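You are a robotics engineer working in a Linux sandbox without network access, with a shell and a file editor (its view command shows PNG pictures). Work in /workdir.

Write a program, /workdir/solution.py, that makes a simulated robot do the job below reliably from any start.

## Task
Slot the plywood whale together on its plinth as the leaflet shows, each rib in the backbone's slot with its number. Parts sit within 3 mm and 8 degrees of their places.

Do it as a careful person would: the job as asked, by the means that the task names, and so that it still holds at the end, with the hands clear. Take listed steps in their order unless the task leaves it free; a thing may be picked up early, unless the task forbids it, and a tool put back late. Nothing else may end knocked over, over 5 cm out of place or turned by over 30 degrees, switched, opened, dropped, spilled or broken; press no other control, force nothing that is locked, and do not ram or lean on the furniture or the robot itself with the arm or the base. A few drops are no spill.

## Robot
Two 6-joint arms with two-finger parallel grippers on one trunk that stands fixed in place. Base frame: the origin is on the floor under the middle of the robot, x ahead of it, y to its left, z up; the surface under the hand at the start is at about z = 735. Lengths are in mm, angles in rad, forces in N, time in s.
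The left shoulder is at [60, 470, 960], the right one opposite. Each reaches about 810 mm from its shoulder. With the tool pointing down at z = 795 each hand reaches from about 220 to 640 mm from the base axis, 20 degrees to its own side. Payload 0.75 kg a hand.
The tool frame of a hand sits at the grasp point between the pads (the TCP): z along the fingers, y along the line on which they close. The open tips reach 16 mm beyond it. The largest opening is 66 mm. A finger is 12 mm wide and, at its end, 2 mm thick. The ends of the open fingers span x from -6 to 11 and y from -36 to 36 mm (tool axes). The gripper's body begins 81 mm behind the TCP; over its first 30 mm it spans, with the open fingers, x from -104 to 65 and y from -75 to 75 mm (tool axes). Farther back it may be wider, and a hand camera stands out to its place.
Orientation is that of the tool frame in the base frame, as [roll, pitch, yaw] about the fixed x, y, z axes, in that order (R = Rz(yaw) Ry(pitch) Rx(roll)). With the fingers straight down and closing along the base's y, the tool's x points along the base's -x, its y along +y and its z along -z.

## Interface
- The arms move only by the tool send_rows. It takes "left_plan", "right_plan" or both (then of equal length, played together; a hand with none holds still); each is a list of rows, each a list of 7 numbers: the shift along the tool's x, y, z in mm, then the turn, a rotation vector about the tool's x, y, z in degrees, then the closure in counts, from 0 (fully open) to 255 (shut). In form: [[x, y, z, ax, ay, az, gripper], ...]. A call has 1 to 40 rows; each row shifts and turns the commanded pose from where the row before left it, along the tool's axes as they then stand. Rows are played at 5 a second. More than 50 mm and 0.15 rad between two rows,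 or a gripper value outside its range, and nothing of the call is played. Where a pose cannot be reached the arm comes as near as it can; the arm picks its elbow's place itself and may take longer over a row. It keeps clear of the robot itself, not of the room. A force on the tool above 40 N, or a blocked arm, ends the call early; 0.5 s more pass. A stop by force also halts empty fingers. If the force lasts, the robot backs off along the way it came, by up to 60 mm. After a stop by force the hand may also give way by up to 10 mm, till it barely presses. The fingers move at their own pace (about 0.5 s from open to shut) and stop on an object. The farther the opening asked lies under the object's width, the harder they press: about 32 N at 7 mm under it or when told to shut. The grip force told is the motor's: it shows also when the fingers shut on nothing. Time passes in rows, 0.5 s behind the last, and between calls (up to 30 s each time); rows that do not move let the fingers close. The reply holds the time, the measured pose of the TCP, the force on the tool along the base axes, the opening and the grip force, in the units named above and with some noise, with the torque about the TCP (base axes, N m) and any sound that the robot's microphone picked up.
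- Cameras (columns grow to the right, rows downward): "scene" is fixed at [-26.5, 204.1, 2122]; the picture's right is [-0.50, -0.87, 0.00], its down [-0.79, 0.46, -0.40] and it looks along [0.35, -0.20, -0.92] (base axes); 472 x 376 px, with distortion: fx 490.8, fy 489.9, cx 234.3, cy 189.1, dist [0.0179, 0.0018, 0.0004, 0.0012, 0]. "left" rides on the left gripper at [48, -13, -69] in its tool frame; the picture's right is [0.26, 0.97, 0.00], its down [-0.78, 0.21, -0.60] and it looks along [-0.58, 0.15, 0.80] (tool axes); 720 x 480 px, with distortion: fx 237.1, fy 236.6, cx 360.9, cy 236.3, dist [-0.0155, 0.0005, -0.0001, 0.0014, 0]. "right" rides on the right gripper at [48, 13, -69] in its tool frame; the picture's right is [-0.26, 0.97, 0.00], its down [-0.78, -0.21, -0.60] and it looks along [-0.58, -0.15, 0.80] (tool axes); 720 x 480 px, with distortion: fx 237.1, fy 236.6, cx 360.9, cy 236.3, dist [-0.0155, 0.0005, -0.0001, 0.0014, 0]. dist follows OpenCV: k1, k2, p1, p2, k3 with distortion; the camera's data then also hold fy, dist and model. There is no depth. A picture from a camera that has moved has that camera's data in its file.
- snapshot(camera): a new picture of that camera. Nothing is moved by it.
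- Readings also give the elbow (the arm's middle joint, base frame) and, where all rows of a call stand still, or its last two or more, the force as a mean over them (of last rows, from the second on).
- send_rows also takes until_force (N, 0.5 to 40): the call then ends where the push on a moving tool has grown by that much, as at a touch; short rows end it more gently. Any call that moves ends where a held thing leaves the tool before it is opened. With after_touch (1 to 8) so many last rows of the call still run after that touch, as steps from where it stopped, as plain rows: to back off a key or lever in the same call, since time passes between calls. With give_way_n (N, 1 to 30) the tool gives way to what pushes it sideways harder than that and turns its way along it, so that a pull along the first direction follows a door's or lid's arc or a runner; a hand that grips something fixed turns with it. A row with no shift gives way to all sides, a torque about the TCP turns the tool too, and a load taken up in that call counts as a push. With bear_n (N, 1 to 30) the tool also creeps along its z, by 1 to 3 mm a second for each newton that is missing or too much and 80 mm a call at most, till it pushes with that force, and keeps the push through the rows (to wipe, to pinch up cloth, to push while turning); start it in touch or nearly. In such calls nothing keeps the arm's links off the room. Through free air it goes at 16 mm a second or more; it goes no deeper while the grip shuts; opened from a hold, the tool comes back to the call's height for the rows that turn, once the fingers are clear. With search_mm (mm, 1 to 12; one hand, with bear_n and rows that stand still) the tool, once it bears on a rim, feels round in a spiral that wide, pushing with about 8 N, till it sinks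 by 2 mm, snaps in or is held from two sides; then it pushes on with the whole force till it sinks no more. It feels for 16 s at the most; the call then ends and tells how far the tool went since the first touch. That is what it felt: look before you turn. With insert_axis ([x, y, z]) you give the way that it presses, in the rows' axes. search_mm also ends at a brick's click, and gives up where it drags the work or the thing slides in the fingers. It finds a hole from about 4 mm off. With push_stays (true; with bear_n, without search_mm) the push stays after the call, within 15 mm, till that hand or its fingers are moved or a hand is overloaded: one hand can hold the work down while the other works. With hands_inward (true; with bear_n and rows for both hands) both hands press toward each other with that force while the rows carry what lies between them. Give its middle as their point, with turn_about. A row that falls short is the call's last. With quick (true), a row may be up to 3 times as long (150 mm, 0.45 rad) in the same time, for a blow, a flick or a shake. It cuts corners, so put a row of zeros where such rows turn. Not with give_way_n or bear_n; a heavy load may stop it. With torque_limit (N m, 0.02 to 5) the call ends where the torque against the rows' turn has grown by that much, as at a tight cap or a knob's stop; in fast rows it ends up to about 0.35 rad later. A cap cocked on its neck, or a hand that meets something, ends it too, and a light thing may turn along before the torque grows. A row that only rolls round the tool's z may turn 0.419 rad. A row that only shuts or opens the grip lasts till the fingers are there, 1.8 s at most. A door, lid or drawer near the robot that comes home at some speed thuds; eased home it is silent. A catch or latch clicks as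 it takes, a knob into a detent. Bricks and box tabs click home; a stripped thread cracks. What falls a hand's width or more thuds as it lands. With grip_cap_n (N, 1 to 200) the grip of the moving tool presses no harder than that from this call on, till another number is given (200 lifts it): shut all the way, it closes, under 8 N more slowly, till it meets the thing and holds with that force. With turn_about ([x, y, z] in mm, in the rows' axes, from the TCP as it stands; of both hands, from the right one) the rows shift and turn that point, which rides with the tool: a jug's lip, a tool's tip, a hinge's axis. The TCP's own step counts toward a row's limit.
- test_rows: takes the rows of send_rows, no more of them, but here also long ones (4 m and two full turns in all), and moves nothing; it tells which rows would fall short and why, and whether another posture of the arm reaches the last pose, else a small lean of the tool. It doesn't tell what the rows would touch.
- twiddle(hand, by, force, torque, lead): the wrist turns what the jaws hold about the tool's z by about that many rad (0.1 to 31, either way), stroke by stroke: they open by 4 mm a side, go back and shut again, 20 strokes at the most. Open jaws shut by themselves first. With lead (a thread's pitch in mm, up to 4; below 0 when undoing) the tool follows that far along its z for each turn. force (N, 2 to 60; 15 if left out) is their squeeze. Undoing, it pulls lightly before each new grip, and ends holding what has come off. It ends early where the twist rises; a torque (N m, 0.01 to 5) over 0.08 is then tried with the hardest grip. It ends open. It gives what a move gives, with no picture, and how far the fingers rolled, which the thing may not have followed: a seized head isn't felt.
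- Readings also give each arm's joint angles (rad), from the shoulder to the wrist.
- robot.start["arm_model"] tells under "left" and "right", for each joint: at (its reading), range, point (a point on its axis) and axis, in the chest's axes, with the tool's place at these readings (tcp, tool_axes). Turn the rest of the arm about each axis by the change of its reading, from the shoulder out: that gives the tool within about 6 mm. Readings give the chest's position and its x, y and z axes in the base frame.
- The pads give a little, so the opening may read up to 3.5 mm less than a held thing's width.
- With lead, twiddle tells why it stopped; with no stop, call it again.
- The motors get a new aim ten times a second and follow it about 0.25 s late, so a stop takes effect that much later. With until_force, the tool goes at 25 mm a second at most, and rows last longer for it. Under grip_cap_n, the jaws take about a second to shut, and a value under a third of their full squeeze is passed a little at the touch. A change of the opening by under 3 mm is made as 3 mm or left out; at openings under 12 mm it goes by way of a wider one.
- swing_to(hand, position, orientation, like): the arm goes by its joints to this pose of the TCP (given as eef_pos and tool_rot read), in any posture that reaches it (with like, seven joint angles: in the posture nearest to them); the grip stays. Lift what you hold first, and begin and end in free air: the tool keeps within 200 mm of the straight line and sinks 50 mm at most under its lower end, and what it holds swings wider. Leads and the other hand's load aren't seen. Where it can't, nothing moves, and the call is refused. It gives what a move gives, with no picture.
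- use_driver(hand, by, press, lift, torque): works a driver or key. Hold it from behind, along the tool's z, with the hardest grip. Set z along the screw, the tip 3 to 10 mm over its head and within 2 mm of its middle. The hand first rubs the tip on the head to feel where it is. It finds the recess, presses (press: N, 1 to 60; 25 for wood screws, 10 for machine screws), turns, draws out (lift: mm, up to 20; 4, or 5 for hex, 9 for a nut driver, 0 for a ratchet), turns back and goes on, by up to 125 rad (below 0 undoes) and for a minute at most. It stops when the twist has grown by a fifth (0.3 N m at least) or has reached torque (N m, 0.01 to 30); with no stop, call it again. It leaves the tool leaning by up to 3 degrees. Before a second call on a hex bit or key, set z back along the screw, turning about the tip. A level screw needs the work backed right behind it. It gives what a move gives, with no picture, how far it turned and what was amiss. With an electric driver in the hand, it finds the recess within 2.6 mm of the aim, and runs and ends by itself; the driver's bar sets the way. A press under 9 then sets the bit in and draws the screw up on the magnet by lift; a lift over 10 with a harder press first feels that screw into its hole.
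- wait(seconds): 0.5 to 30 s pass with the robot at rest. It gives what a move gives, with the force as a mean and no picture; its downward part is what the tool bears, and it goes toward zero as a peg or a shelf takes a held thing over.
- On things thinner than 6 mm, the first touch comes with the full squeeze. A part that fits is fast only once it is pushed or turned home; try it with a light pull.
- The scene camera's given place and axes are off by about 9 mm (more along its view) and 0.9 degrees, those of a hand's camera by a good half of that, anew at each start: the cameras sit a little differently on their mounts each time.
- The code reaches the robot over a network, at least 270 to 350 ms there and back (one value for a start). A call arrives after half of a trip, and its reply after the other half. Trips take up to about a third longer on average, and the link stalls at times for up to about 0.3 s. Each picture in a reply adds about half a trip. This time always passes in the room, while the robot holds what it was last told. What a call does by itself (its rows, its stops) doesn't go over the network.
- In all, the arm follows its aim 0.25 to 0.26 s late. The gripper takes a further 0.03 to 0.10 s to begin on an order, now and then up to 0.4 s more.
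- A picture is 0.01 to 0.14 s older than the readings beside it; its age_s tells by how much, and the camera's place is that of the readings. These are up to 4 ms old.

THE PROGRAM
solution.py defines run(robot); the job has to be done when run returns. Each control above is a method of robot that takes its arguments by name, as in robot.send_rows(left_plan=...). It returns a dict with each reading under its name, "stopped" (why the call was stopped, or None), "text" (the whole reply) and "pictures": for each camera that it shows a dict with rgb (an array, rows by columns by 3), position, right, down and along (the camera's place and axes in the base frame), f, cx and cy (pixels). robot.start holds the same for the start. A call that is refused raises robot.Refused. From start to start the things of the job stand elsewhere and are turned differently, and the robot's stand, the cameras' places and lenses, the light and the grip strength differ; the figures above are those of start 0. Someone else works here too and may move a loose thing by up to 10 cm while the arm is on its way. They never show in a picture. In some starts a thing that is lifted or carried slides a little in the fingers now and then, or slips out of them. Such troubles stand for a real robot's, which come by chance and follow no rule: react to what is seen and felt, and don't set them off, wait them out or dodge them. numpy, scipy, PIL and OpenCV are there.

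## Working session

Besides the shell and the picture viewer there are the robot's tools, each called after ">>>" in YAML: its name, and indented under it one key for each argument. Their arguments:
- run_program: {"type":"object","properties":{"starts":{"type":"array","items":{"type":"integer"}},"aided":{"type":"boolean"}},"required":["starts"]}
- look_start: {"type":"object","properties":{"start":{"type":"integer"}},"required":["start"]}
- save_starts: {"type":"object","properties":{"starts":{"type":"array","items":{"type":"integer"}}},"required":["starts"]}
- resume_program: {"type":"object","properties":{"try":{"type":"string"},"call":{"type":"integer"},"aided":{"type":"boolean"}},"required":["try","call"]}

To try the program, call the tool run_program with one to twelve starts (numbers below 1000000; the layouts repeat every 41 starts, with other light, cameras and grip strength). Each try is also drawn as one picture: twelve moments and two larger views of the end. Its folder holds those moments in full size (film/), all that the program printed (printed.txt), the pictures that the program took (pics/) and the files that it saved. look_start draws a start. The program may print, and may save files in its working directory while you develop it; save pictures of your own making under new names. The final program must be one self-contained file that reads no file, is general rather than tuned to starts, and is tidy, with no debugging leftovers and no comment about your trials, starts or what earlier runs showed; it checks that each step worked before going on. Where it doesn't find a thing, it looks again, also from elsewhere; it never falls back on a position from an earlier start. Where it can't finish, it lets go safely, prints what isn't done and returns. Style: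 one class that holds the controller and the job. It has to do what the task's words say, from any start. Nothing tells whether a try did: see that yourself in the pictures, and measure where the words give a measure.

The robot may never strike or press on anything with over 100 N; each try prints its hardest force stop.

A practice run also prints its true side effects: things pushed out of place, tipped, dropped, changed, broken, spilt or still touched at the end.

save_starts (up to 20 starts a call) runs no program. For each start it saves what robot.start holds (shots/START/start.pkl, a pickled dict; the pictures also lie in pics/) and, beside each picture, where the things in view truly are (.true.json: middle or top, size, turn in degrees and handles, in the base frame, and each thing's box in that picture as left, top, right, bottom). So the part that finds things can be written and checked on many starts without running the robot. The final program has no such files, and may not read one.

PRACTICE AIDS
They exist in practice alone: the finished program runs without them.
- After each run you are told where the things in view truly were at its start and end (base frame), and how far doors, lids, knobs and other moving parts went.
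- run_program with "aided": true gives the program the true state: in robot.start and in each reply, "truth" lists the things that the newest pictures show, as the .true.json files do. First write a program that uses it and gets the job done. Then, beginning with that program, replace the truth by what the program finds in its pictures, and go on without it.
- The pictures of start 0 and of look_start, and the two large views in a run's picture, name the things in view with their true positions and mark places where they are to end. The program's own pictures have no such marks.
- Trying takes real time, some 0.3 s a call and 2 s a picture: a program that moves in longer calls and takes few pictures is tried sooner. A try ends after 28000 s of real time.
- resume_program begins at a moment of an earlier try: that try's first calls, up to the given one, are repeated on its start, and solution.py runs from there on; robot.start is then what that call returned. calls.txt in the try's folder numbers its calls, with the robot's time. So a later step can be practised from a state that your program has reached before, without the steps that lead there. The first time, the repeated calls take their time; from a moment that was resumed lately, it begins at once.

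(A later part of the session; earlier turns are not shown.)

>>> run_program:
  starts: [106,41,43,47,49,52,54,56,59,60]
  aided: true

```text
start 106: the program ran to its end; ended at 4391 s after 2281 calls; force stops 0; side effects: none; picture: runs/045_start106/film.png
truly, at the start (base frame, mm): slotted plinth middle [427.0, 179.0, 745.0], turned 94.0 degrees; plywood leg middle [675.0, 538.0, 782.0], turned -85.0 degrees; plywood leg middle [573.0, -262.0, 782.0], turned -98.0 degrees; blue wave middle [406.0, 512.0, 757.0], turned -85.0 degrees; teal wave middle [359.0, -234.0, 757.0], turned -98.0 degrees; black name plate middle [305.0, -227.0, 756.0], turned -98.0 degrees; beige rib middle [465.0, 472.0, 772.0], turned -85.0 degrees; blue rib middle [518.0, 477.0, 776.0], turned -85.0 degrees; white flipper rib middle [568.0, 528.0, 779.0], turned -85.0 degrees; beige rib middle [626.0, 487.0, 780.0], turned -85.0 degrees; blue rib middle [617.0, 579.0, 779.0], turned -85.0 degrees; white rib middle [509.0, 569.0, 778.0], turned -85.0 degrees; beige rib middle [513.0, -301.0, 775.0], turned -98.0 degrees; blue rib middle [525.0, -210.0, 772.0], turned -98.0 degrees; white rib middle [472.0, -203.0, 769.0], turned -98.0 degrees; beige rib middle [406.0, -287.0, 766.0], turned -98.0 degrees
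truly, at the end (base frame, mm): slotted plinth middle [428.0, 179.0, 745.0], turned 94.0 degrees; plywood leg middle [426.0, 211.0, 786.0], turned 4.0 degrees; blue wave middle [386.0, 98.0, 761.0], turned -86.0 degrees; teal wave middle [375.0, 254.0, 761.0], turned 94.0 degrees; black name plate middle [473.0, 242.0, 760.0], turned 94.0 degrees; beige rib middle [439.0, 32.0, 826.0], turned -176.0 degrees; blue rib middle [437.0, 56.0, 827.0], turned 4.0 degrees; white flipper rib middle [435.0, 80.0, 827.0], turned -177.0 degrees; beige rib middle [434.0, 104.0, 827.0], turned 4.0 degrees; blue rib middle [432.0, 127.0, 827.0], turned -176.0 degrees; white rib middle [430.0, 151.0, 827.0], turned 4.0 degrees; beige rib middle [428.0, 175.0, 827.0], turned 4.0 degrees; blue rib middle [427.0, 199.0, 826.0], turned 4.0 degrees; white rib middle [425.0, 223.0, 826.0], turned -176.0 degrees; beige rib middle [423.0, 247.0, 827.0], turned -176.0 degrees; blue rib middle [422.0, 271.0, 828.0], turned -176.0 degrees
The whale is built.

start 41: the program ran to its end; ended at 3748 s after 1906 calls; force stops 0; side effects: none; picture: runs/045_start41/film.png
truly, at the start (base frame, mm): slotted plinth middle [418.0, -26.0, 745.0], turned -85.0 degrees; plywood leg middle [662.0, 349.0, 782.0], turned -100.0 degrees; plywood leg middle [617.0, -382.0, 782.0], turned -86.0 degrees; blue wave middle [396.0, 398.0, 757.0], turned -100.0 degrees; teal wave middle [402.0, -397.0, 757.0], turned -86.0 degrees; black name plate middle [348.0, -401.0, 756.0], turned -86.0 degrees; beige rib middle [441.0, 343.0, 772.0], turned -100.0 degrees; blue rib middle [494.0, 333.0, 776.0], turned -100.0 degrees; white flipper rib middle [556.0, 369.0, 779.0], turned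 -100.0 degrees; beige rib middle [600.0, 314.0, 780.0], turned -100.0 degrees; blue rib middle [617.0, 404.0, 779.0], turned -100.0 degrees; white rib middle [511.0, 424.0, 778.0], turned -100.0 degrees; beige rib middle [566.0, -432.0, 775.0], turned -86.0 degrees; blue rib middle [560.0, -340.0, 772.0], turned -86.0 degrees; white rib middle [506.0, -344.0, 769.0], turned -86.0 degrees; beige rib middle [459.0, -439.0, 766.0], turned -86.0 degrees
truly, at the end (base frame, mm): slotted plinth middle [412.0, -28.0, 745.0], turned -87.0 degrees; plywood leg middle [407.0, 60.0, 786.0], turned -177.0 degrees; plywood leg middle [414.0, -60.0, 786.0], turned -177.0 degrees; blue wave middle [455.0, 52.0, 761.0], turned -87.0 degrees; teal wave middle [464.0, -103.0, 761.0], turned -87.0 degrees; black name plate middle [299.0, -405.0, 738.0], turned -80.0 degrees; beige rib middle [404.0, 120.0, 826.0], turned -177.0 degrees; blue rib middle [405.0, 96.0, 827.0], turned -176.0 degrees; white flipper rib middle [407.0, 72.0, 827.0], turned 4.0 degrees; beige rib middle [408.0, 48.0, 827.0], turned -177.0 degrees; blue rib middle [410.0, 24.0, 827.0], turned -178.0 degrees; white rib middle [411.0, 0.0, 827.0], turned -177.0 degrees; beige rib middle [412.0, -24.0, 827.0], turned -176.0 degrees; blue rib middle [414.0, -48.0, 826.0], turned -177.0 degrees; white rib middle [415.0, -72.0, 826.0], turned -177.0 degrees; beige rib middle [417.0, -96.0, 827.0], turned -177.0 degrees
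GIVEN UP name plate
GIVEN UP rib 11
The whale is built.

start 43: the program ran to its end; ended at 3745 s after 1995 calls; force stops 0; side effects: none; picture: runs/045_start43/film.png
truly, at the start (base frame, mm): slotted plinth middle [452.0, -46.0, 745.0], turned -92.0 degrees; plywood leg middle [558.0, 333.0, 782.0], turned -105.0 degrees; plywood leg middle [584.0, -384.0, 782.0], turned -77.0 degrees; blue wave middle [297.0, 404.0, 757.0], turned -105.0 degrees; teal wave middle [374.0, -431.0, 757.0], turned -77.0 degrees; black name plate middle [321.0, -443.0, 756.0], turned -77.0 degrees; beige rib middle [337.0, 345.0, 772.0], turned -105.0 degrees; blue rib middle [389.0, 331.0, 776.0], turned -105.0 degrees; white flipper rib middle [454.0, 361.0, 779.0], turned -105.0 degrees; beige rib middle [494.0, 302.0, 780.0], turned -105.0 degrees; blue rib middle [518.0, 391.0, 779.0], turned -105.0 degrees; white rib middle [414.0, 420.0, 778.0], turned -105.0 degrees; beige rib middle [542.0, -441.0, 775.0], turned -77.0 degrees; blue rib middle [522.0, -351.0, 772.0], turned -77.0 degrees; white rib middle [469.0, -363.0, 769.0], turned -77.0 degrees; beige rib middle [436.0, -464.0, 766.0], turned -77.0 degrees
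truly, at the end (base frame, mm): slotted plinth middle [452.0, -46.0, 745.0], turned -92.0 degrees; plywood leg middle [454.0, 42.0, 786.0], turned 178.0 degrees; plywood leg middle [450.0, -78.0, 786.0], turned 178.0 degrees; blue wave middle [501.0, 30.0, 761.0], turned 88.0 degrees; teal wave middle [496.0, -126.0, 761.0], turned 88.0 degrees; black name plate middle [346.0, -439.0, 754.0], turned -75.0 degrees; beige rib middle [456.0, 102.0, 826.0], turned 178.0 degrees; blue rib middle [456.0, 78.0, 827.0], turned 178.0 degrees; white flipper rib middle [455.0, 54.0, 827.0], turned -2.0 degrees; beige rib middle [454.0, 29.0, 827.0], turned -2.0 degrees; blue rib middle [453.0, 6.0, 827.0], turned 177.0 degrees; white rib middle [452.0, -18.0, 827.0], turned -2.0 degrees; beige rib middle [452.0, -42.0, 827.0], turned -2.0 degrees; blue rib middle [450.0, -66.0, 826.0], turned 178.0 degrees; white rib middle [450.0, -90.0, 826.0], turned 178.0 degrees; beige rib middle [449.0, -115.0, 827.0], turned 178.0 degrees
GIVEN UP name plate
The whale is built.

start 47: the program ran to its end; ended at 3750 s after 966 calls; force stops 0; side effects: none; picture: runs/045_start47/film.png
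truly, at the start (base frame, mm): slotted plinth middle [441.0, 7.0, 745.0], turned -94.0 degrees; plywood leg middle [599.0, 321.0, 782.0], turned -103.0 degrees; plywood leg middle [569.0, -364.0, 782.0], turned -90.0 degrees; blue wave middle [336.0, 384.0, 757.0], turned -103.0 degrees; teal wave middle [353.0, -364.0, 757.0], turned -90.0 degrees; black name plate middle [299.0, -364.0, 756.0], turned -90.0 degrees; beige rib middle [378.0, 327.0, 772.0], turned -103.0 degrees; blue rib middle [431.0, 314.0, 776.0], turned -103.0 degrees; white flipper rib middle [494.0, 346.0, 779.0], turned -103.0 degrees; beige rib middle [536.0, 289.0, 780.0], turned -103.0 degrees; blue rib middle [557.0, 379.0, 779.0], turned -103.0 degrees; white rib middle [452.0, 404.0, 778.0], turned -103.0 degrees; beige rib middle [515.0, -410.0, 775.0], turned -90.0 degrees; blue rib middle [515.0, -318.0, 772.0], turned -90.0 degrees; white rib middle [461.0, -318.0, 769.0], turned -90.0 degrees; beige rib middle [407.0, -410.0, 766.0], turned -90.0 degrees
truly, at the end (base frame, mm): slotted plinth middle [441.0, 7.0, 745.0], turned -93.0 degrees; plywood leg middle [446.0, 95.0, 786.0], turned 177.0 degrees; plywood leg middle [439.0, -24.0, 786.0], turned -4.0 degrees; blue wave middle [493.0, 82.0, 761.0], turned 87.0 degrees; teal wave middle [428.0, -128.0, 758.0], turned 117.0 degrees; black name plate middle [387.0, -49.0, 760.0], turned -93.0 degrees; beige rib middle [378.0, 327.0, 772.0], turned -103.0 degrees; blue rib middle [431.0, 314.0, 776.0], turned -103.0 degrees; white flipper rib middle [494.0, 346.0, 779.0], turned -103.0 degrees; beige rib middle [536.0, 289.0, 780.0], turned -103.0 degrees; blue rib middle [557.0, 379.0, 779.0], turned -103.0 degrees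; white rib middle [452.0, 404.0, 778.0], turned -103.0 degrees; beige rib middle [517.0, -410.0, 775.0], turned -90.0 degrees; blue rib middle [518.0, -318.0, 772.0], turned -90.0 degrees; white rib middle [464.0, -318.0, 769.0], turned -90.0 degrees; beige rib middle [409.0, -410.0, 766.0], turned -90.0 degrees
GIVEN UP teal wave
Not in place: backbone, rib 1, rib 2, rib 3, rib 4, rib 5, rib 6, rib 7, rib 8, rib 9, rib 10, rib 11, rib 12, fluke, spout.

start 49: the program ran to its end; ended at 1886 s after 700 calls; force stops 0; side effects: none; picture: runs/045_start49/film.png
truly, at the start (base frame, mm): slotted plinth middle [378.0, 19.0, 745.0], turned -84.0 degrees; plywood leg middle [543.0, 434.0, 782.0], turned -89.0 degrees; plywood leg middle [553.0, -313.0, 782.0], turned -84.0 degrees; blue wave middle [273.0, 429.0, 757.0], turned -89.0 degrees; teal wave middle [338.0, -335.0, 757.0], turned -84.0 degrees; black name plate middle [284.0, -340.0, 756.0], turned -84.0 degrees; beige rib middle [328.0, 384.0, 772.0], turned -89.0 degrees; blue rib middle [382.0, 385.0, 776.0], turned -89.0 degrees; white flipper rib middle [435.0, 432.0, 779.0], turned -89.0 degrees; beige rib middle [490.0, 387.0, 780.0], turned -89.0 degrees; blue rib middle [488.0, 479.0, 779.0], turned -89.0 degrees; white rib middle [380.0, 477.0, 778.0], turned -89.0 degrees; beige rib middle [504.0, -364.0, 775.0], turned -84.0 degrees; blue rib middle [494.0, -272.0, 772.0], turned -84.0 degrees; white rib middle [441.0, -278.0, 769.0], turned -84.0 degrees; beige rib middle [396.0, -375.0, 766.0], turned -84.0 degrees
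truly, at the end (base frame, mm): slotted plinth middle [378.0, 19.0, 745.0], turned -84.0 degrees; plywood leg middle [369.0, 107.0, 786.0], turned 6.0 degrees; plywood leg middle [382.0, -13.0, 786.0], turned -174.0 degrees; blue wave middle [417.0, 102.0, 761.0], turned 96.0 degrees; teal wave middle [433.0, -54.0, 761.0], turned -84.0 degrees; black name plate middle [325.0, -168.0, 752.0], turned 89.0 degrees; beige rib middle [327.0, 384.0, 772.0], turned -89.0 degrees; blue rib middle [381.0, 385.0, 776.0], turned -89.0 degrees; white flipper rib middle [434.0, 432.0, 779.0], turned -89.0 degrees; beige rib middle [489.0, 387.0, 780.0], turned -89.0 degrees; blue rib middle [487.0, 479.0, 779.0], turned -89.0 degrees; white rib middle [379.0, 477.0, 778.0], turned -89.0 degrees; beige rib middle [504.0, -364.0, 775.0], turned -84.0 degrees; blue rib middle [495.0, -272.0, 772.0], turned -84.0 degrees; white rib middle [441.0, -278.0, 769.0], turned -84.0 degrees; beige rib middle [397.0, -375.0, 766.0], turned -84.0 degrees
GIVEN UP name plate
Not in place: backbone, rib 1, rib 2, rib 3, rib 4, rib 5, rib 6, rib 7, rib 8, rib 9, rib 10, rib 11, rib 12, fluke, spout.

start 52: the program ran to its end; ended at 1911 s after 696 calls; force stops 0; side effects: none; picture: runs/045_start52/film.png
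truly, at the start (base frame, mm): slotted plinth middle [482.0, 63.0, 745.0], turned -92.0 degrees; plywood leg middle [651.0, 418.0, 782.0], turned -94.0 degrees; plywood leg middle [684.0, -343.0, 782.0], turned -86.0 degrees; blue wave middle [382.0, 434.0, 757.0], turned -94.0 degrees; teal wave middle [469.0, -359.0, 757.0], turned -86.0 degrees; black name plate middle [415.0, -363.0, 756.0], turned -86.0 degrees; beige rib middle [433.0, 385.0, 772.0], turned -94.0 degrees; blue rib middle [487.0, 382.0, 776.0], turned -94.0 degrees; white flipper rib middle [543.0, 424.0, 779.0], turned -94.0 degrees; beige rib middle [594.0, 375.0, 780.0], turned -94.0 degrees; blue rib middle [600.0, 467.0, 779.0], turned -94.0 degrees; white rib middle [492.0, 473.0, 778.0], turned -94.0 degrees; beige rib middle [634.0, -393.0, 775.0], turned -86.0 degrees; blue rib middle [627.0, -301.0, 772.0], turned -86.0 degrees; white rib middle [573.0, -305.0, 769.0], turned -86.0 degrees; beige rib middle [526.0, -401.0, 766.0], turned -86.0 degrees
truly, at the end (base frame, mm): slotted plinth middle [482.0, 63.0, 745.0], turned -92.0 degrees; plywood leg middle [486.0, 151.0, 786.0], turned 178.0 degrees; plywood leg middle [627.0, -167.0, 738.0], turned -169.0 degrees; blue wave middle [532.0, 140.0, 761.0], turned -92.0 degrees; teal wave middle [527.0, -17.0, 761.0], turned -92.0 degrees; black name plate middle [430.0, 5.0, 760.0], turned -92.0 degrees; beige rib middle [432.0, 385.0, 772.0], turned -94.0 degrees; blue rib middle [486.0, 382.0, 776.0], turned -94.0 degrees; white flipper rib middle [543.0, 424.0, 779.0], turned -94.0 degrees; beige rib middle [594.0, 375.0, 780.0], turned -94.0 degrees; blue rib middle [600.0, 467.0, 779.0], turned -94.0 degrees; white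 rib middle [492.0, 473.0, 778.0], turned -94.0 degrees; beige rib middle [634.0, -393.0, 775.0], turned -86.0 degrees; blue rib middle [627.0, -301.0, 772.0], turned -86.0 degrees; white rib middle [573.0, -305.0, 769.0], turned -86.0 degrees; beige rib middle [526.0, -401.0, 766.0], turned -86.0 degrees
Not in place: hind leg, backbone, rib 1, rib 2, rib 3, rib 4, rib 5, rib 6, rib 7, rib 8, rib 9, rib 10, rib 11, rib 12, fluke, spout.

start 54: the program ran to its end; ended at 4378 s after 2066 calls; force stops 0; side effects: none; picture: runs/045_start54/film.png
truly, at the start (base frame, mm): slotted plinth middle [433.0, -107.0, 745.0], turned -94.0 degrees; plywood leg middle [674.0, 271.0, 782.0], turned -90.0 degrees; plywood leg middle [571.0, -402.0, 782.0], turned -89.0 degrees; blue wave middle [404.0, 271.0, 757.0], turned -90.0 degrees; teal wave middle [355.0, -405.0, 757.0], turned -89.0 degrees; black name plate middle [301.0, -406.0, 756.0], turned -89.0 degrees; beige rib middle [458.0, 225.0, 772.0], turned -90.0 degrees; blue rib middle [512.0, 225.0, 776.0], turned -90.0 degrees; white flipper rib middle [566.0, 271.0, 779.0], turned -90.0 degrees; beige rib middle [620.0, 225.0, 780.0], turned -90.0 degrees; blue rib middle [620.0, 317.0, 779.0], turned -90.0 degrees; white rib middle [512.0, 317.0, 778.0], turned -90.0 degrees; beige rib middle [518.0, -449.0, 775.0], turned -89.0 degrees; blue rib middle [516.0, -357.0, 772.0], turned -89.0 degrees; white rib middle [462.0, -357.0, 769.0], turned -89.0 degrees; beige rib middle [410.0, -450.0, 766.0], turned -89.0 degrees
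truly, at the end (base frame, mm): slotted plinth middle [434.0, -107.0, 745.0], turned -94.0 degrees; plywood leg middle [440.0, -20.0, 786.0], turned 176.0 degrees; plywood leg middle [432.0, -139.0, 786.0], turned -4.0 degrees; blue wave middle [486.0, -33.0, 761.0], turned 86.0 degrees; teal wave middle [475.0, -188.0, 761.0], turned -94.0 degrees; black name plate middle [380.0, -164.0, 760.0], turned -94.0 degrees; beige rib middle [445.0, 40.0, 826.0], turned -3.0 degrees; blue rib middle [443.0, 16.0, 827.0], turned -4.0 degrees; white flipper rib middle [441.0, -8.0, 827.0], turned -4.0 degrees; beige rib middle [440.0, -32.0, 827.0], turned -4.0 degrees; blue rib middle [438.0, -56.0, 827.0], turned -5.0 degrees; white rib middle [436.0, -80.0, 827.0], turned -4.0 degrees; beige rib middle [435.0, -104.0, 827.0], turned -4.0 degrees; blue rib middle [460.0, -293.0, 772.0], turned 90.0 degrees; white rib middle [431.0, -151.0, 826.0], turned 176.0 degrees; beige rib middle [430.0, -175.0, 827.0], turned -4.0 degrees
GIVEN UP rib 8
GIVEN UP spout
The whale is built.

start 56: the program ran to its end; ended at 887 s after 370 calls; force stops 0; side effects: none; picture: runs/045_start56/film.png
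truly, at the start (base frame, mm): slotted plinth middle [432.0, 69.0, 745.0], turned -100.0 degrees; plywood leg middle [556.0, 520.0, 782.0], turned -75.0 degrees; plywood leg middle [673.0, -295.0, 782.0], turned -98.0 degrees; blue wave middle [295.0, 449.0, 757.0], turned -75.0 degrees; teal wave middle [459.0, -266.0, 757.0], turned -98.0 degrees; black name plate middle [406.0, -259.0, 756.0], turned -98.0 degrees; beige rib middle [360.0, 419.0, 772.0], turned -75.0 degrees; blue rib middle [412.0, 433.0, 776.0], turned -75.0 degrees; white flipper rib middle [452.0, 492.0, 779.0], turned -75.0 degrees; beige rib middle [516.0, 462.0, 780.0], turned -75.0 degrees; blue rib middle [492.0, 550.0, 779.0], turned -75.0 degrees; white rib middle [388.0, 522.0, 778.0], turned -75.0 degrees; beige rib middle [614.0, -333.0, 775.0], turned -98.0 degrees; blue rib middle [626.0, -242.0, 772.0], turned -98.0 degrees; white rib middle [573.0, -235.0, 769.0], turned -98.0 degrees; beige rib middle [507.0, -319.0, 766.0], turned -98.0 degrees
truly, at the end (base frame, mm): slotted plinth middle [432.0, 69.0, 745.0], turned -100.0 degrees; plywood leg middle [447.0, 156.0, 786.0], turned 170.0 degrees; plywood leg middle [611.0, -290.0, 754.0], turned -95.0 degrees; blue wave middle [492.0, 138.0, 761.0], turned 80.0 degrees; teal wave middle [465.0, -16.0, 761.0], turned -100.0 degrees; black name plate middle [372.0, 18.0, 760.0], turned -100.0 degrees; beige rib middle [361.0, 419.0, 772.0], turned -75.0 degrees; blue rib middle [413.0, 433.0, 776.0], turned -75.0 degrees; white flipper rib middle [453.0, 492.0, 779.0], turned -75.0 degrees; beige rib middle [517.0, 462.0, 780.0], turned -75.0 degrees; blue rib middle [493.0, 551.0, 779.0], turned -75.0 degrees; white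 rib middle [389.0, 522.0, 778.0], turned -75.0 degrees; beige rib middle [614.0, -333.0, 775.0], turned -98.0 degrees; blue rib middle [626.0, -242.0, 772.0], turned -98.0 degrees; white rib middle [572.0, -235.0, 769.0], turned -98.0 degrees; beige rib middle [507.0, -319.0, 766.0], turned -98.0 degrees
Not in place: hind leg, backbone, rib 1, rib 2, rib 3, rib 4, rib 5, rib 6, rib 7, rib 8, rib 9, rib 10, rib 11, rib 12, fluke, spout.

start 59: the program ran to its end; ended at 2724 s after 841 calls; force stops 0; side effects: none; picture: runs/045_start59/film.png
truly, at the start (base frame, mm): slotted plinth middle [440.0, 20.0, 745.0], turned -84.0 degrees; plywood leg middle [601.0, 351.0, 782.0], turned -89.0 degrees; plywood leg middle [613.0, -422.0, 782.0], turned -106.0 degrees; blue wave middle [331.0, 347.0, 757.0], turned -89.0 degrees; teal wave middle [405.0, -362.0, 757.0], turned -106.0 degrees; black name plate middle [353.0, -347.0, 756.0], turned -106.0 degrees; beige rib middle [386.0, 302.0, 772.0], turned -89.0 degrees; blue rib middle [440.0, 302.0, 776.0], turned -89.0 degrees; white flipper rib middle [493.0, 349.0, 779.0], turned -89.0 degrees; beige rib middle [548.0, 304.0, 780.0], turned -89.0 degrees; blue rib middle [547.0, 396.0, 779.0], turned -89.0 degrees; white rib middle [439.0, 394.0, 778.0], turned -89.0 degrees; beige rib middle [548.0, -451.0, 775.0], turned -106.0 degrees; blue rib middle [573.0, -363.0, 772.0], turned -106.0 degrees; white rib middle [521.0, -348.0, 769.0], turned -106.0 degrees; beige rib middle [444.0, -421.0, 766.0], turned -106.0 degrees
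truly, at the end (base frame, mm): slotted plinth middle [440.0, 20.0, 745.0], turned -84.0 degrees; plywood leg middle [596.0, 350.0, 788.0], turned -89.0 degrees; plywood leg middle [613.0, -422.0, 782.0], turned -106.0 degrees; blue wave middle [417.0, 221.0, 738.0], turned -18.0 degrees; teal wave middle [391.0, -358.0, 754.0], turned -106.0 degrees; black name plate middle [396.0, -44.0, 760.0], turned -84.0 degrees; beige rib middle [397.0, 300.0, 772.0], turned -89.0 degrees; blue rib middle [451.0, 301.0, 776.0], turned -89.0 degrees; white flipper rib middle [504.0, 348.0, 779.0], turned -89.0 degrees; beige rib middle [559.0, 303.0, 780.0], turned -89.0 degrees; blue rib middle [557.0, 395.0, 779.0], turned -89.0 degrees; white rib middle [449.0, 393.0, 778.0], turned -89.0 degrees; beige rib middle [548.0, -451.0, 775.0], turned -106.0 degrees; blue rib middle [574.0, -363.0, 772.0], turned -106.0 degrees; white rib middle [522.0, -348.0, 769.0], turned -106.0 degrees; beige rib middle [445.0, -421.0, 766.0], turned -106.0 degrees
GIVEN UP teal wave
GIVEN UP blue wave
Not in place: front leg, hind leg, backbone, rib 1, rib 2, rib 3, rib 4, rib 5, rib 6, rib 7, rib 8, rib 9, rib 10, rib 11, rib 12, fluke, spout.

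start 60: the program ran to its end; ended at 4538 s after 2121 calls; force stops 0; side effects: none; picture: runs/045_start60/film.png
truly, at the start (base frame, mm): slotted plinth middle [442.0, -16.0, 745.0], turned -88.0 degrees; plywood leg middle [679.0, 352.0, 782.0], turned -77.0 degrees; plywood leg middle [640.0, -455.0, 782.0], turned -104.0 degrees; blue wave middle [416.0, 289.0, 757.0], turned -77.0 degrees; teal wave middle [430.0, -405.0, 757.0], turned -104.0 degrees; black name plate middle [377.0, -392.0, 756.0], turned -104.0 degrees; beige rib middle [480.0, 257.0, 772.0], turned -77.0 degrees; blue rib middle [532.0, 269.0, 776.0], turned -77.0 degrees; white flipper rib middle [574.0, 327.0, 779.0], turned -77.0 degrees; beige rib middle [637.0, 295.0, 780.0], turned -77.0 degrees; blue rib middle [616.0, 384.0, 779.0], turned -77.0 degrees; white rib middle [511.0, 359.0, 778.0], turned -77.0 degrees; beige rib middle [577.0, -487.0, 775.0], turned -104.0 degrees; blue rib middle [598.0, -398.0, 772.0], turned -104.0 degrees; white rib middle [546.0, -385.0, 769.0], turned -104.0 degrees; beige rib middle [472.0, -462.0, 766.0], turned -104.0 degrees
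truly, at the end (base frame, mm): slotted plinth middle [442.0, -16.0, 745.0], turned -88.0 degrees; plywood leg middle [439.0, 71.0, 786.0], turned -178.0 degrees; plywood leg middle [442.0, -48.0, 786.0], turned -178.0 degrees; blue wave middle [411.0, 221.0, 769.0], turned -26.0 degrees; teal wave middle [491.0, -93.0, 761.0], turned 92.0 degrees; black name plate middle [282.0, -376.0, 738.0], turned -93.0 degrees; beige rib middle [437.0, 132.0, 826.0], turned 2.0 degrees; blue rib middle [438.0, 108.0, 827.0], turned 2.0 degrees; white flipper rib middle [438.0, 84.0, 827.0], turned 2.0 degrees; beige rib middle [439.0, 59.0, 827.0], turned 2.0 degrees; blue rib middle [440.0, 36.0, 827.0], turned 2.0 degrees; white rib middle [441.0, 12.0, 827.0], turned -178.0 degrees; beige rib middle [442.0, -12.0, 827.0], turned -178.0 degrees; blue rib middle [442.0, -36.0, 826.0], turned -178.0 degrees; white rib middle [443.0, -60.0, 826.0], turned 2.0 degrees; beige rib middle [444.0, -84.0, 827.0], turned -178.0 degrees
GIVEN UP name plate
GIVEN UP blue wave
The whale is built.
```

```bash
cd /workdir; ls; ls src; wc -l src/*; grep -E "DROPPED|CASE|FOUND|TROUBLE|GIVEN" runs/045_*/log.txt | cut -c1-260 | head -150
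```

```text
F.pkl
G6.pkl
ba2.py
base.py
bone.pkl
bone2.pkl
build.sh
cal.pkl
cal2.pkl
cams.pkl
cm.py
dev.py
ed.py
ex_a.py
ex_b.py
ex_c.py
ex_d.py
ex_e.py
ex_f.py
exp
fake.py
fc.py
final.py
fing.pkl
fluke.pkl
fv.py
held.pkl
hm.py
id1.py
id2.py
id3.py
id4.py
id5.py
ih.sh
ja.py
jp.py
jumps.py
kin.py
lg.sh
lib.py
mounts.pkl
mv.py
nx.sh
old
parts.pkl
parts.py
pics
pl.py
rackfr.pkl
rc.py
rk.py
runs
shots
shp.py
sl.py
sm.sh
solution.py
src
ss.py
st.py
start0
t.py
t2.py
t3.py
t4.py
tile.py
v
vw.py
worlds.pkl
zm.py
a_geom.py
b_model.py
c_vision.py
d_core.py
e_plan.py
f_job.py
x_log.py
y_drop.py
y_move.py
y_stop.py
y_surv.py
   324 src/a_geom.py
   268 src/b_model.py
   327 src/c_vision.py
   370 src/d_core.py
   140 src/e_plan.py
   575 src/f_job.py
    53 src/x_log.py
    53 src/y_drop.py
    15 src/y_move.py
     8 src/y_stop.py
     7 src/y_surv.py
  2140 total
runs/045_start106/log.txt:!! DROPPED teal wave [ 354.02 -233.11  811.77] opening 0.0
runs/045_start106/log.txt:!! TROUBLE in install Trouble dropped on purpose
runs/045_start106/log.txt:CASE 'teal wave' [51, 52, 53] [('teal wave', [376.0, -236.0, 754.0], -98.0, 90)]
runs/045_start106/log.txt:FOUND teal wave None [ 350.47 -233.33  756.22  -64.65   72.03  -77.69] tilt 87.0
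runs/045_start106/log.txt:!! DROPPED hind leg [ 566.75 -263.68  822.83] opening 0.0
runs/045_start106/log.txt:!! TROUBLE in travel Trouble dropped on purpose
runs/045_start106/log.txt:CASE 'hind leg' [107, 108, 109] [('plywood leg', [627.0, -255.0, 747.0], -81.0, 102)]
runs/045_start106/log.txt:FOUND hind leg None [ 583.41 -260.72  751.14  -78.02   72.03  -54.42] tilt 79.0
runs/045_start106/log.txt:!! DROPPED rib 3 [540.06 211.77 911.56] opening 0.0
runs/045_start106/log.txt:!! TROUBLE in travel Trouble dropped on purpose
runs/045_start106/log.txt:CASE 'rib 3' [194, 195, 196] [('white flipper rib', [551.0, 211.0, 783.0], -90.0, 13)]
runs/045_start106/log.txt:FOUND rib 3 None [537.82 207.14 745.5  -14.91   1.57 -90.43] tilt 10.0
runs/045_start106/log.txt:!! DROPPED rib 9 [ 467.43 -202.37  811.74] opening 0.0
runs/045_start106/log.txt:!! TROUBLE in install Trouble dropped on purpose
runs/045_start106/log.txt:CASE 'rib 9' [315, 316, 317] [('white rib', [448.0, -199.0, 763.0], -98.0, 68)]
runs/045_start106/log.txt:FOUND rib 9 None [ 471.9  -202.34  751.63  -54.95  -49.2    71.5 ] tilt 68.0
runs/045_start41/log.txt:!! DROPPED name plate [ 354.53 -397.98  812.55] opening 0.0
runs/045_start41/log.txt:!! TROUBLE in install Trouble dropped on purpose
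runs/045_start41/log.txt:CASE 'name plate' [32, 33, 34] [('black name plate', [299.0, -405.0, 738.0], -80.0, 90)]
runs/045_start41/log.txt:FOUND name plate None [359.22 -85.17 747.46   7.31  -2.34 -84.07] tilt 6.0
runs/045_start41/log.txt:!! TROUBLE in grip Trouble the fingers have missed the name plate
runs/045_start41/log.txt:FOUND name plate None [350.62 -81.09 744.47  11.02  -7.56 -84.44] tilt 12.0
runs/045_start41/log.txt:!! TROUBLE in grip Trouble the fingers have missed the name plate
runs/045_start41/log.txt:FOUND name plate None [359.64 -80.6  723.67  11.01 -11.01 -85.61] tilt 14.0
runs/045_start41/log.txt:!! TROUBLE in install Trouble no hand can bring the name plate to its seat
runs/045_start41/log.txt:!! GIVEN UP name plate
runs/045_start41/log.txt:!! DROPPED rib 4 [601.56 316.78 811.26] opening 0.0
runs/045_start41/log.txt:!! TROUBLE in install Trouble dropped on purpose
runs/045_start41/log.txt:CASE 'rib 4' [181, 182, 183] [('beige rib', [541.0, 324.0, 754.0], -101.0, 90)]
runs/045_start41/log.txt:FOUND rib 4 None [582.49 320.14 755.24 -73.61 -61.09  61.43] tilt 90.0
runs/045_start41/log.txt:!! DROPPED rib 8 [ 567.04 -336.17  813.77] opening 0.0
runs/045_start41/log.txt:!! TROUBLE in install Trouble dropped on purpose
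runs/045_start41/log.txt:CASE 'rib 8' [258, 259, 260] []
runs/045_start41/log.txt:FOUND rib 8 right rack [ 564.53 -338.64  738.62   -0.12    0.28  -85.56] tilt 0.0
runs/045_start41/log.txt:!! DROPPED rib 11 [ 467.13 -188.5   921.94] opening 0.0
runs/045_start41/log.txt:!! TROUBLE in travel Trouble dropped on purpose
runs/045_start41/log.txt:CASE 'rib 11' [318, 319, 320] []
runs/045_start41/log.txt:FOUND rib 11 None [ 458.24 -283.72  738.59  -80.37  -49.71   49.15] tilt 89.0
runs/045_start41/log.txt:!! TROUBLE in install Trouble no hand can bring the rib 11 to its seat
runs/045_start41/log.txt:FOUND rib 11 None [ 456.23 -285.68  744.    -78.58  -48.17   52.77] tilt 87.0
runs/045_start41/log.txt:!! TROUBLE in install Trouble no hand can bring the rib 11 to its seat
runs/045_start41/log.txt:FOUND rib 11 None [ 457.55 -284.26  738.18  -80.91  -47.95   47.74] tilt 90.0
runs/045_start41/log.txt:!! TROUBLE in install Trouble no hand can bring the rib 11 to its seat
runs/045_start41/log.txt:!! GIVEN UP rib 11
runs/045_start41/log.txt:!! DROPPED spout [458.51 436.33 810.85] opening 0.0
runs/045_start41/log.txt:!! TROUBLE in travel Trouble dropped on purpose
runs/045_start41/log.txt:CASE 'spout' [366, 367, 368] []
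runs/045_start41/log.txt:FOUND spout None [435.06 441.19 755.98 -73.45 -62.47  62.35] tilt 90.0
runs/045_start43/log.txt:!! DROPPED name plate [ 327.72 -439.48  812.25] opening 0.0
runs/045_start43/log.txt:!! TROUBLE in install Trouble dropped on purpose
runs/045_start43/log.txt:CASE 'name plate' [31, 32, 33] [('black name plate', [345.0, -439.0, 754.0], -75.0, 90)]
runs/045_start43/log.txt:FOUND name plate None [ 329.48 -440.2   759.73  -21.97   21.79  -68.82] tilt 29.0
runs/045_start43/log.txt:!! TROUBLE in grip Trouble the fingers have missed the name plate
runs/045_start43/log.txt:FOUND name plate None [ 332.05 -439.23  753.84  -26.28   25.36  -68.46] tilt 34.0
runs/045_start43/log.txt:!! TROUBLE in grip Trouble the fingers have missed the name plate
runs/045_start43/log.txt:FOUND name plate None [ 331.05 -441.83  753.47  -47.32   31.3   -74.4 ] tilt 52.0
runs/045_start43/log.txt:!! TROUBLE in install Trouble no hand can bring the name plate to its seat
runs/045_start43/log.txt:!! GIVEN UP name plate
runs/045_start43/log.txt:!! DROPPED front leg [552.66 276.7  848.3 ] opening 0.0
runs/045_start43/log.txt:!! TROUBLE in travel Trouble dropped on purpose
runs/045_start43/log.txt:CASE 'front leg' [88, 89, 90] []
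runs/045_start43/log.txt:FOUND front leg None [ 551.44  277.57  750.61   -0.1     0.1  -120.06] tilt 0.0
runs/045_start43/log.txt:!! DROPPED rib 1 [339.6  346.38 911.44] opening 0.0
runs/045_start43/log.txt:!! TROUBLE in travel Trouble dropped on purpose
runs/045_start43/log.txt:CASE 'rib 1' [136, 137, 138] [('beige rib', [309.0, 350.0, 754.0], -106.0, 90)]
runs/045_start43/log.txt:FOUND rib 1 None [341.03 345.4  755.41 -75.43 -57.73  58.03] tilt 90.0
runs/045_start43/log.txt:!! DROPPED rib 3 [456.58 363.98 813.21] opening 0.0
runs/045_start43/log.txt:!! TROUBLE in install Trouble dropped on purpose
runs/045_start43/log.txt:CASE 'rib 3' [193, 194, 195] []
runs/045_start43/log.txt:FOUND rib 3 left rack [ 456.05  364.66  739.31   -0.26   -0.25 -104.72] tilt 0.0
runs/045_start43/log.txt:!! DROPPED rib 12 [ 423.75 -369.47  811.67] opening 0.0
runs/045_start43/log.txt:!! TROUBLE in install Trouble dropped on purpose
runs/045_start43/log.txt:CASE 'rib 12' [348, 349, 350] [('black name plate', [346.0, -439.0, 754.0], -75.0, 90)]
runs/045_start43/log.txt:FOUND rib 12 None [ 445.68 -363.65  755.98  -66.06  -73.58   73.63] tilt 90.0
runs/045_start47/log.txt:!! DROPPED name plate [ 395.39 -145.86  835.57] opening 0.0
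runs/045_start47/log.txt:!! TROUBLE in travel Trouble dropped on purpose
runs/045_start47/log.txt:CASE 'name plate' [31, 32, 33] []
runs/045_start47/log.txt:FOUND name plate None [ 395.57 -143.02  755.51   -0.28    0.42  -92.18] tilt 0.0
runs/045_start47/log.txt:!! DROPPED teal wave [ 440.26 -115.87  828.28] opening 0.0
runs/045_start47/log.txt:!! TROUBLE in travel Trouble dropped on purpose
runs/045_start47/log.txt:CASE 'teal wave' [55, 56, 57] [('teal wave', [428.0, -128.0, 758.0], 117.0, 90)]
runs/045_start47/log.txt:FOUND teal wave None [ 440.17 -118.17  755.18  -46.44  -84.6    92.1 ] tilt 83.0
runs/045_start47/log.txt:!! TROUBLE in install Trouble no hand can bring the teal wave to its seat
runs/045_start47/log.txt:FOUND teal wave None [ 439.62 -117.9   756.45  -50.86  -85.73   91.3 ] tilt 86.0
runs/045_start47/log.txt:!! TROUBLE in install Trouble no hand can bring the teal wave to its seat
runs/045_start47/log.txt:FOUND teal wave None [ 440.17 -118.17  755.71  -47.3   -84.49   92.21] tilt 83.0
runs/045_start47/log.txt:!! TROUBLE in install Trouble no hand can bring the teal wave to its seat
runs/045_start47/log.txt:!! GIVEN UP teal wave
runs/045_start47/log.txt:!! DROPPED front leg [525.66 203.6  870.  ] opening 0.0
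runs/045_start47/log.txt:!! TROUBLE in travel Trouble dropped on purpose
runs/045_start47/log.txt:CASE 'front leg' [86, 87, 88] [('plywood leg', [458.0, 224.0, 738.0], 47.0, 90)]
runs/045_start47/log.txt:FOUND front leg None [483.84 195.88 738.45 -84.8  -36.77  36.48] tilt 90.0
runs/045_start47/log.txt:!! DROPPED hind leg [ 545.54 -182.23  878.14] opening 0.0
runs/045_start47/log.txt:!! TROUBLE in travel Trouble dropped on purpose
runs/045_start47/log.txt:CASE 'hind leg' [116, 117, 118] [('plywood leg', [520.0, -214.0, 738.0], 162.0, 90), ('teal wave', [428.0, -128.0, 758.0], 117.0, 90)]
runs/045_start47/log.txt:FOUND hind leg None [ 528.63 -171.07  738.23  -18.85 -117.54  117.52] tilt 90.0
runs/045_start47/log.txt:!! DROPPED backbone [569.02 -27.25 830.86] opening 0.0
runs/045_start47/log.txt:!! TROUBLE in travel Trouble dropped on purpose
runs/045_start47/log.txt:CASE 'backbone' [146, 147, 148] [('teal wave', [428.0, -128.0, 758.0], 117.0, 90)]
runs/045_start47/log.txt:!! TROUBLE in find_part Trouble the backbone is not to be found
runs/045_start47/log.txt:!! TROUBLE in find_part Trouble the backbone is not to be found
runs/045_start47/log.txt:!! TROUBLE in find_part Trouble the backbone is not to be found
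runs/045_start47/log.txt:!! TROUBLE in find_part Trouble the backbone is not to be found
runs/045_start47/log.txt:!! TROUBLE in find_part Trouble the backbone is not to be found
runs/045_start49/log.txt:!! DROPPED name plate [ 332.89 -259.96  827.73] opening 0.0
runs/045_start49/log.txt:!! TROUBLE in travel Trouble dropped on purpose
runs/045_start49/log.txt:CASE 'name plate' [32, 33, 34] [('black name plate', [325.0, -168.0, 752.0], 89.0, 180)]
runs/045_start49/log.txt:FOUND name plate right rack [ 287.04 -336.99  738.24    1.72   -1.49  -83.63] tilt 2.0
runs/045_start49/log.txt:!! TROUBLE in grip Trouble the name plate is not where it was
runs/045_start49/log.txt:!! TROUBLE in find_part Trouble the name plate is not to be found
runs/045_start49/log.txt:!! TROUBLE in find_part Trouble the name plate is not to be found
runs/045_start49/log.txt:!! GIVEN UP name plate
runs/045_start49/log.txt:!! DROPPED teal wave [ 344.11 -330.37  811.39] opening 0.0
runs/045_start49/log.txt:!! TROUBLE in install Trouble dropped on purpose
runs/045_start49/log.txt:CASE 'teal wave' [103, 104, 105] [('black name plate', [325.0, -168.0, 752.0], 89.0, 180)]
runs/045_start49/log.txt:FOUND teal wave right rack [ 342.92 -331.96  738.96   -1.28    0.3   -83.66] tilt 1.0
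runs/045_start49/log.txt:!! DROPPED blue wave [271.92 430.77 812.61] opening 0.0
runs/045_start49/log.txt:!! TROUBLE in install Trouble dropped on purpose
runs/045_start49/log.txt:CASE 'blue wave' [125, 126, 127] [('blue wave', [258.0, 428.0, 754.0], -89.0, 90)]
runs/045_start49/log.txt:FOUND blue wave None [273.4  427.81 742.93 -71.   -67.13  76.61] tilt 84.0
runs/045_start49/log.txt:!! TROUBLE in install Trouble no hand can bring the blue wave to its seat
runs/045_start49/log.txt:FOUND blue wave None [272.94 432.06 753.9  -68.16 -70.4   71.79] tilt 89.0
runs/045_start49/log.txt:!! DROPPED backbone [513.87  70.57 830.35] opening 0.0
runs/045_start49/log.txt:!! TROUBLE in install Trouble dropped on purpose
runs/045_start49/log.txt:CASE 'backbone' [186, 187, 188] []
runs/045_start49/log.txt:FOUND backbone None [443.71  78.62 737.78 -68.45  70.17 -70.52] tilt 90.0
runs/045_start49/log.txt:!! TROUBLE in install Trouble no hand can bring the backbone to its seat
runs/045_start49/log.txt:FOUND backbone None [443.64  78.51 737.85 -68.47  70.11 -70.54] tilt 90.0
runs/045_start49/log.txt:!! TROUBLE in install Trouble no hand can bring the backbone to its seat
runs/045_start49/log.txt:FOUND backbone None [443.52  78.38 737.91 -68.52  70.17 -70.53] tilt 90.0
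runs/045_start49/log.txt:!! TROUBLE in install Trouble no hand can bring the backbone to its seat
runs/045_start49/log.txt:FOUND backbone None [443.42  78.35 737.98 -68.54  70.17 -70.55] tilt 90.0
runs/045_start49/log.txt:!! TROUBLE in install Trouble no hand can bring the backbone to its seat
runs/045_start49/log.txt:FOUND backbone None [443.38  78.32 737.9  -68.46  70.12 -70.62] tilt 90.0
runs/045_start49/log.txt:!! TROUBLE in install Trouble no hand can bring the backbone to its seat
runs/045_start52/log.txt:!! DROPPED teal wave [ 471.   -355.32  812.79] opening 0.0
runs/045_start52/log.txt:!! TROUBLE in install Trouble dropped on purpose
runs/045_start52/log.txt:CASE 'teal wave' [44, 45, 46] [('teal wave', [454.0, -360.0, 754.0], -86.0, 90)]
runs/045_start52/log.txt:FOUND teal wave None [ 469.81 -356.01  756.17  -66.09  -68.15   75.83] tilt 85.0
runs/045_start52/log.txt:!! TROUBLE in grip Trouble the fingers do not get to the front leg
runs/045_start52/log.txt:FOUND front leg left rack [645.93 420.47 739.08  -0.45   0.3  -93.33] tilt 0.0
runs/045_start52/log.txt:!! DROPPED hind leg [ 665.87 -242.07  919.62] opening 0.0
runs/045_start52/log.txt:!! TROUBLE in travel Trouble dropped on purpose
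runs/045_start52/log.txt:CASE 'hind leg' [107, 108, 109] [('plywood leg', [627.0, -167.0, 738.0], -169.0, 90)]
runs/045_start52/log.txt:!! TROUBLE in find_part Trouble the hind leg is not to be found
runs/045_start52/log.txt:!! TROUBLE in find_part Trouble the hind leg is not to be found
runs/045_start52/log.txt:!! TROUBLE in find_part Trouble the hind leg is not to be found
runs/045_start52/log.txt:!! TROUBLE in find_part Trouble the hind leg is not to be found
runs/045_start52/log.txt:!! TROUBLE in find_part Trouble the hind leg is not to be found
runs/045_start54/log.txt:!! DROPPED teal wave [ 363.91 -396.62  849.74] opening 0.0
```

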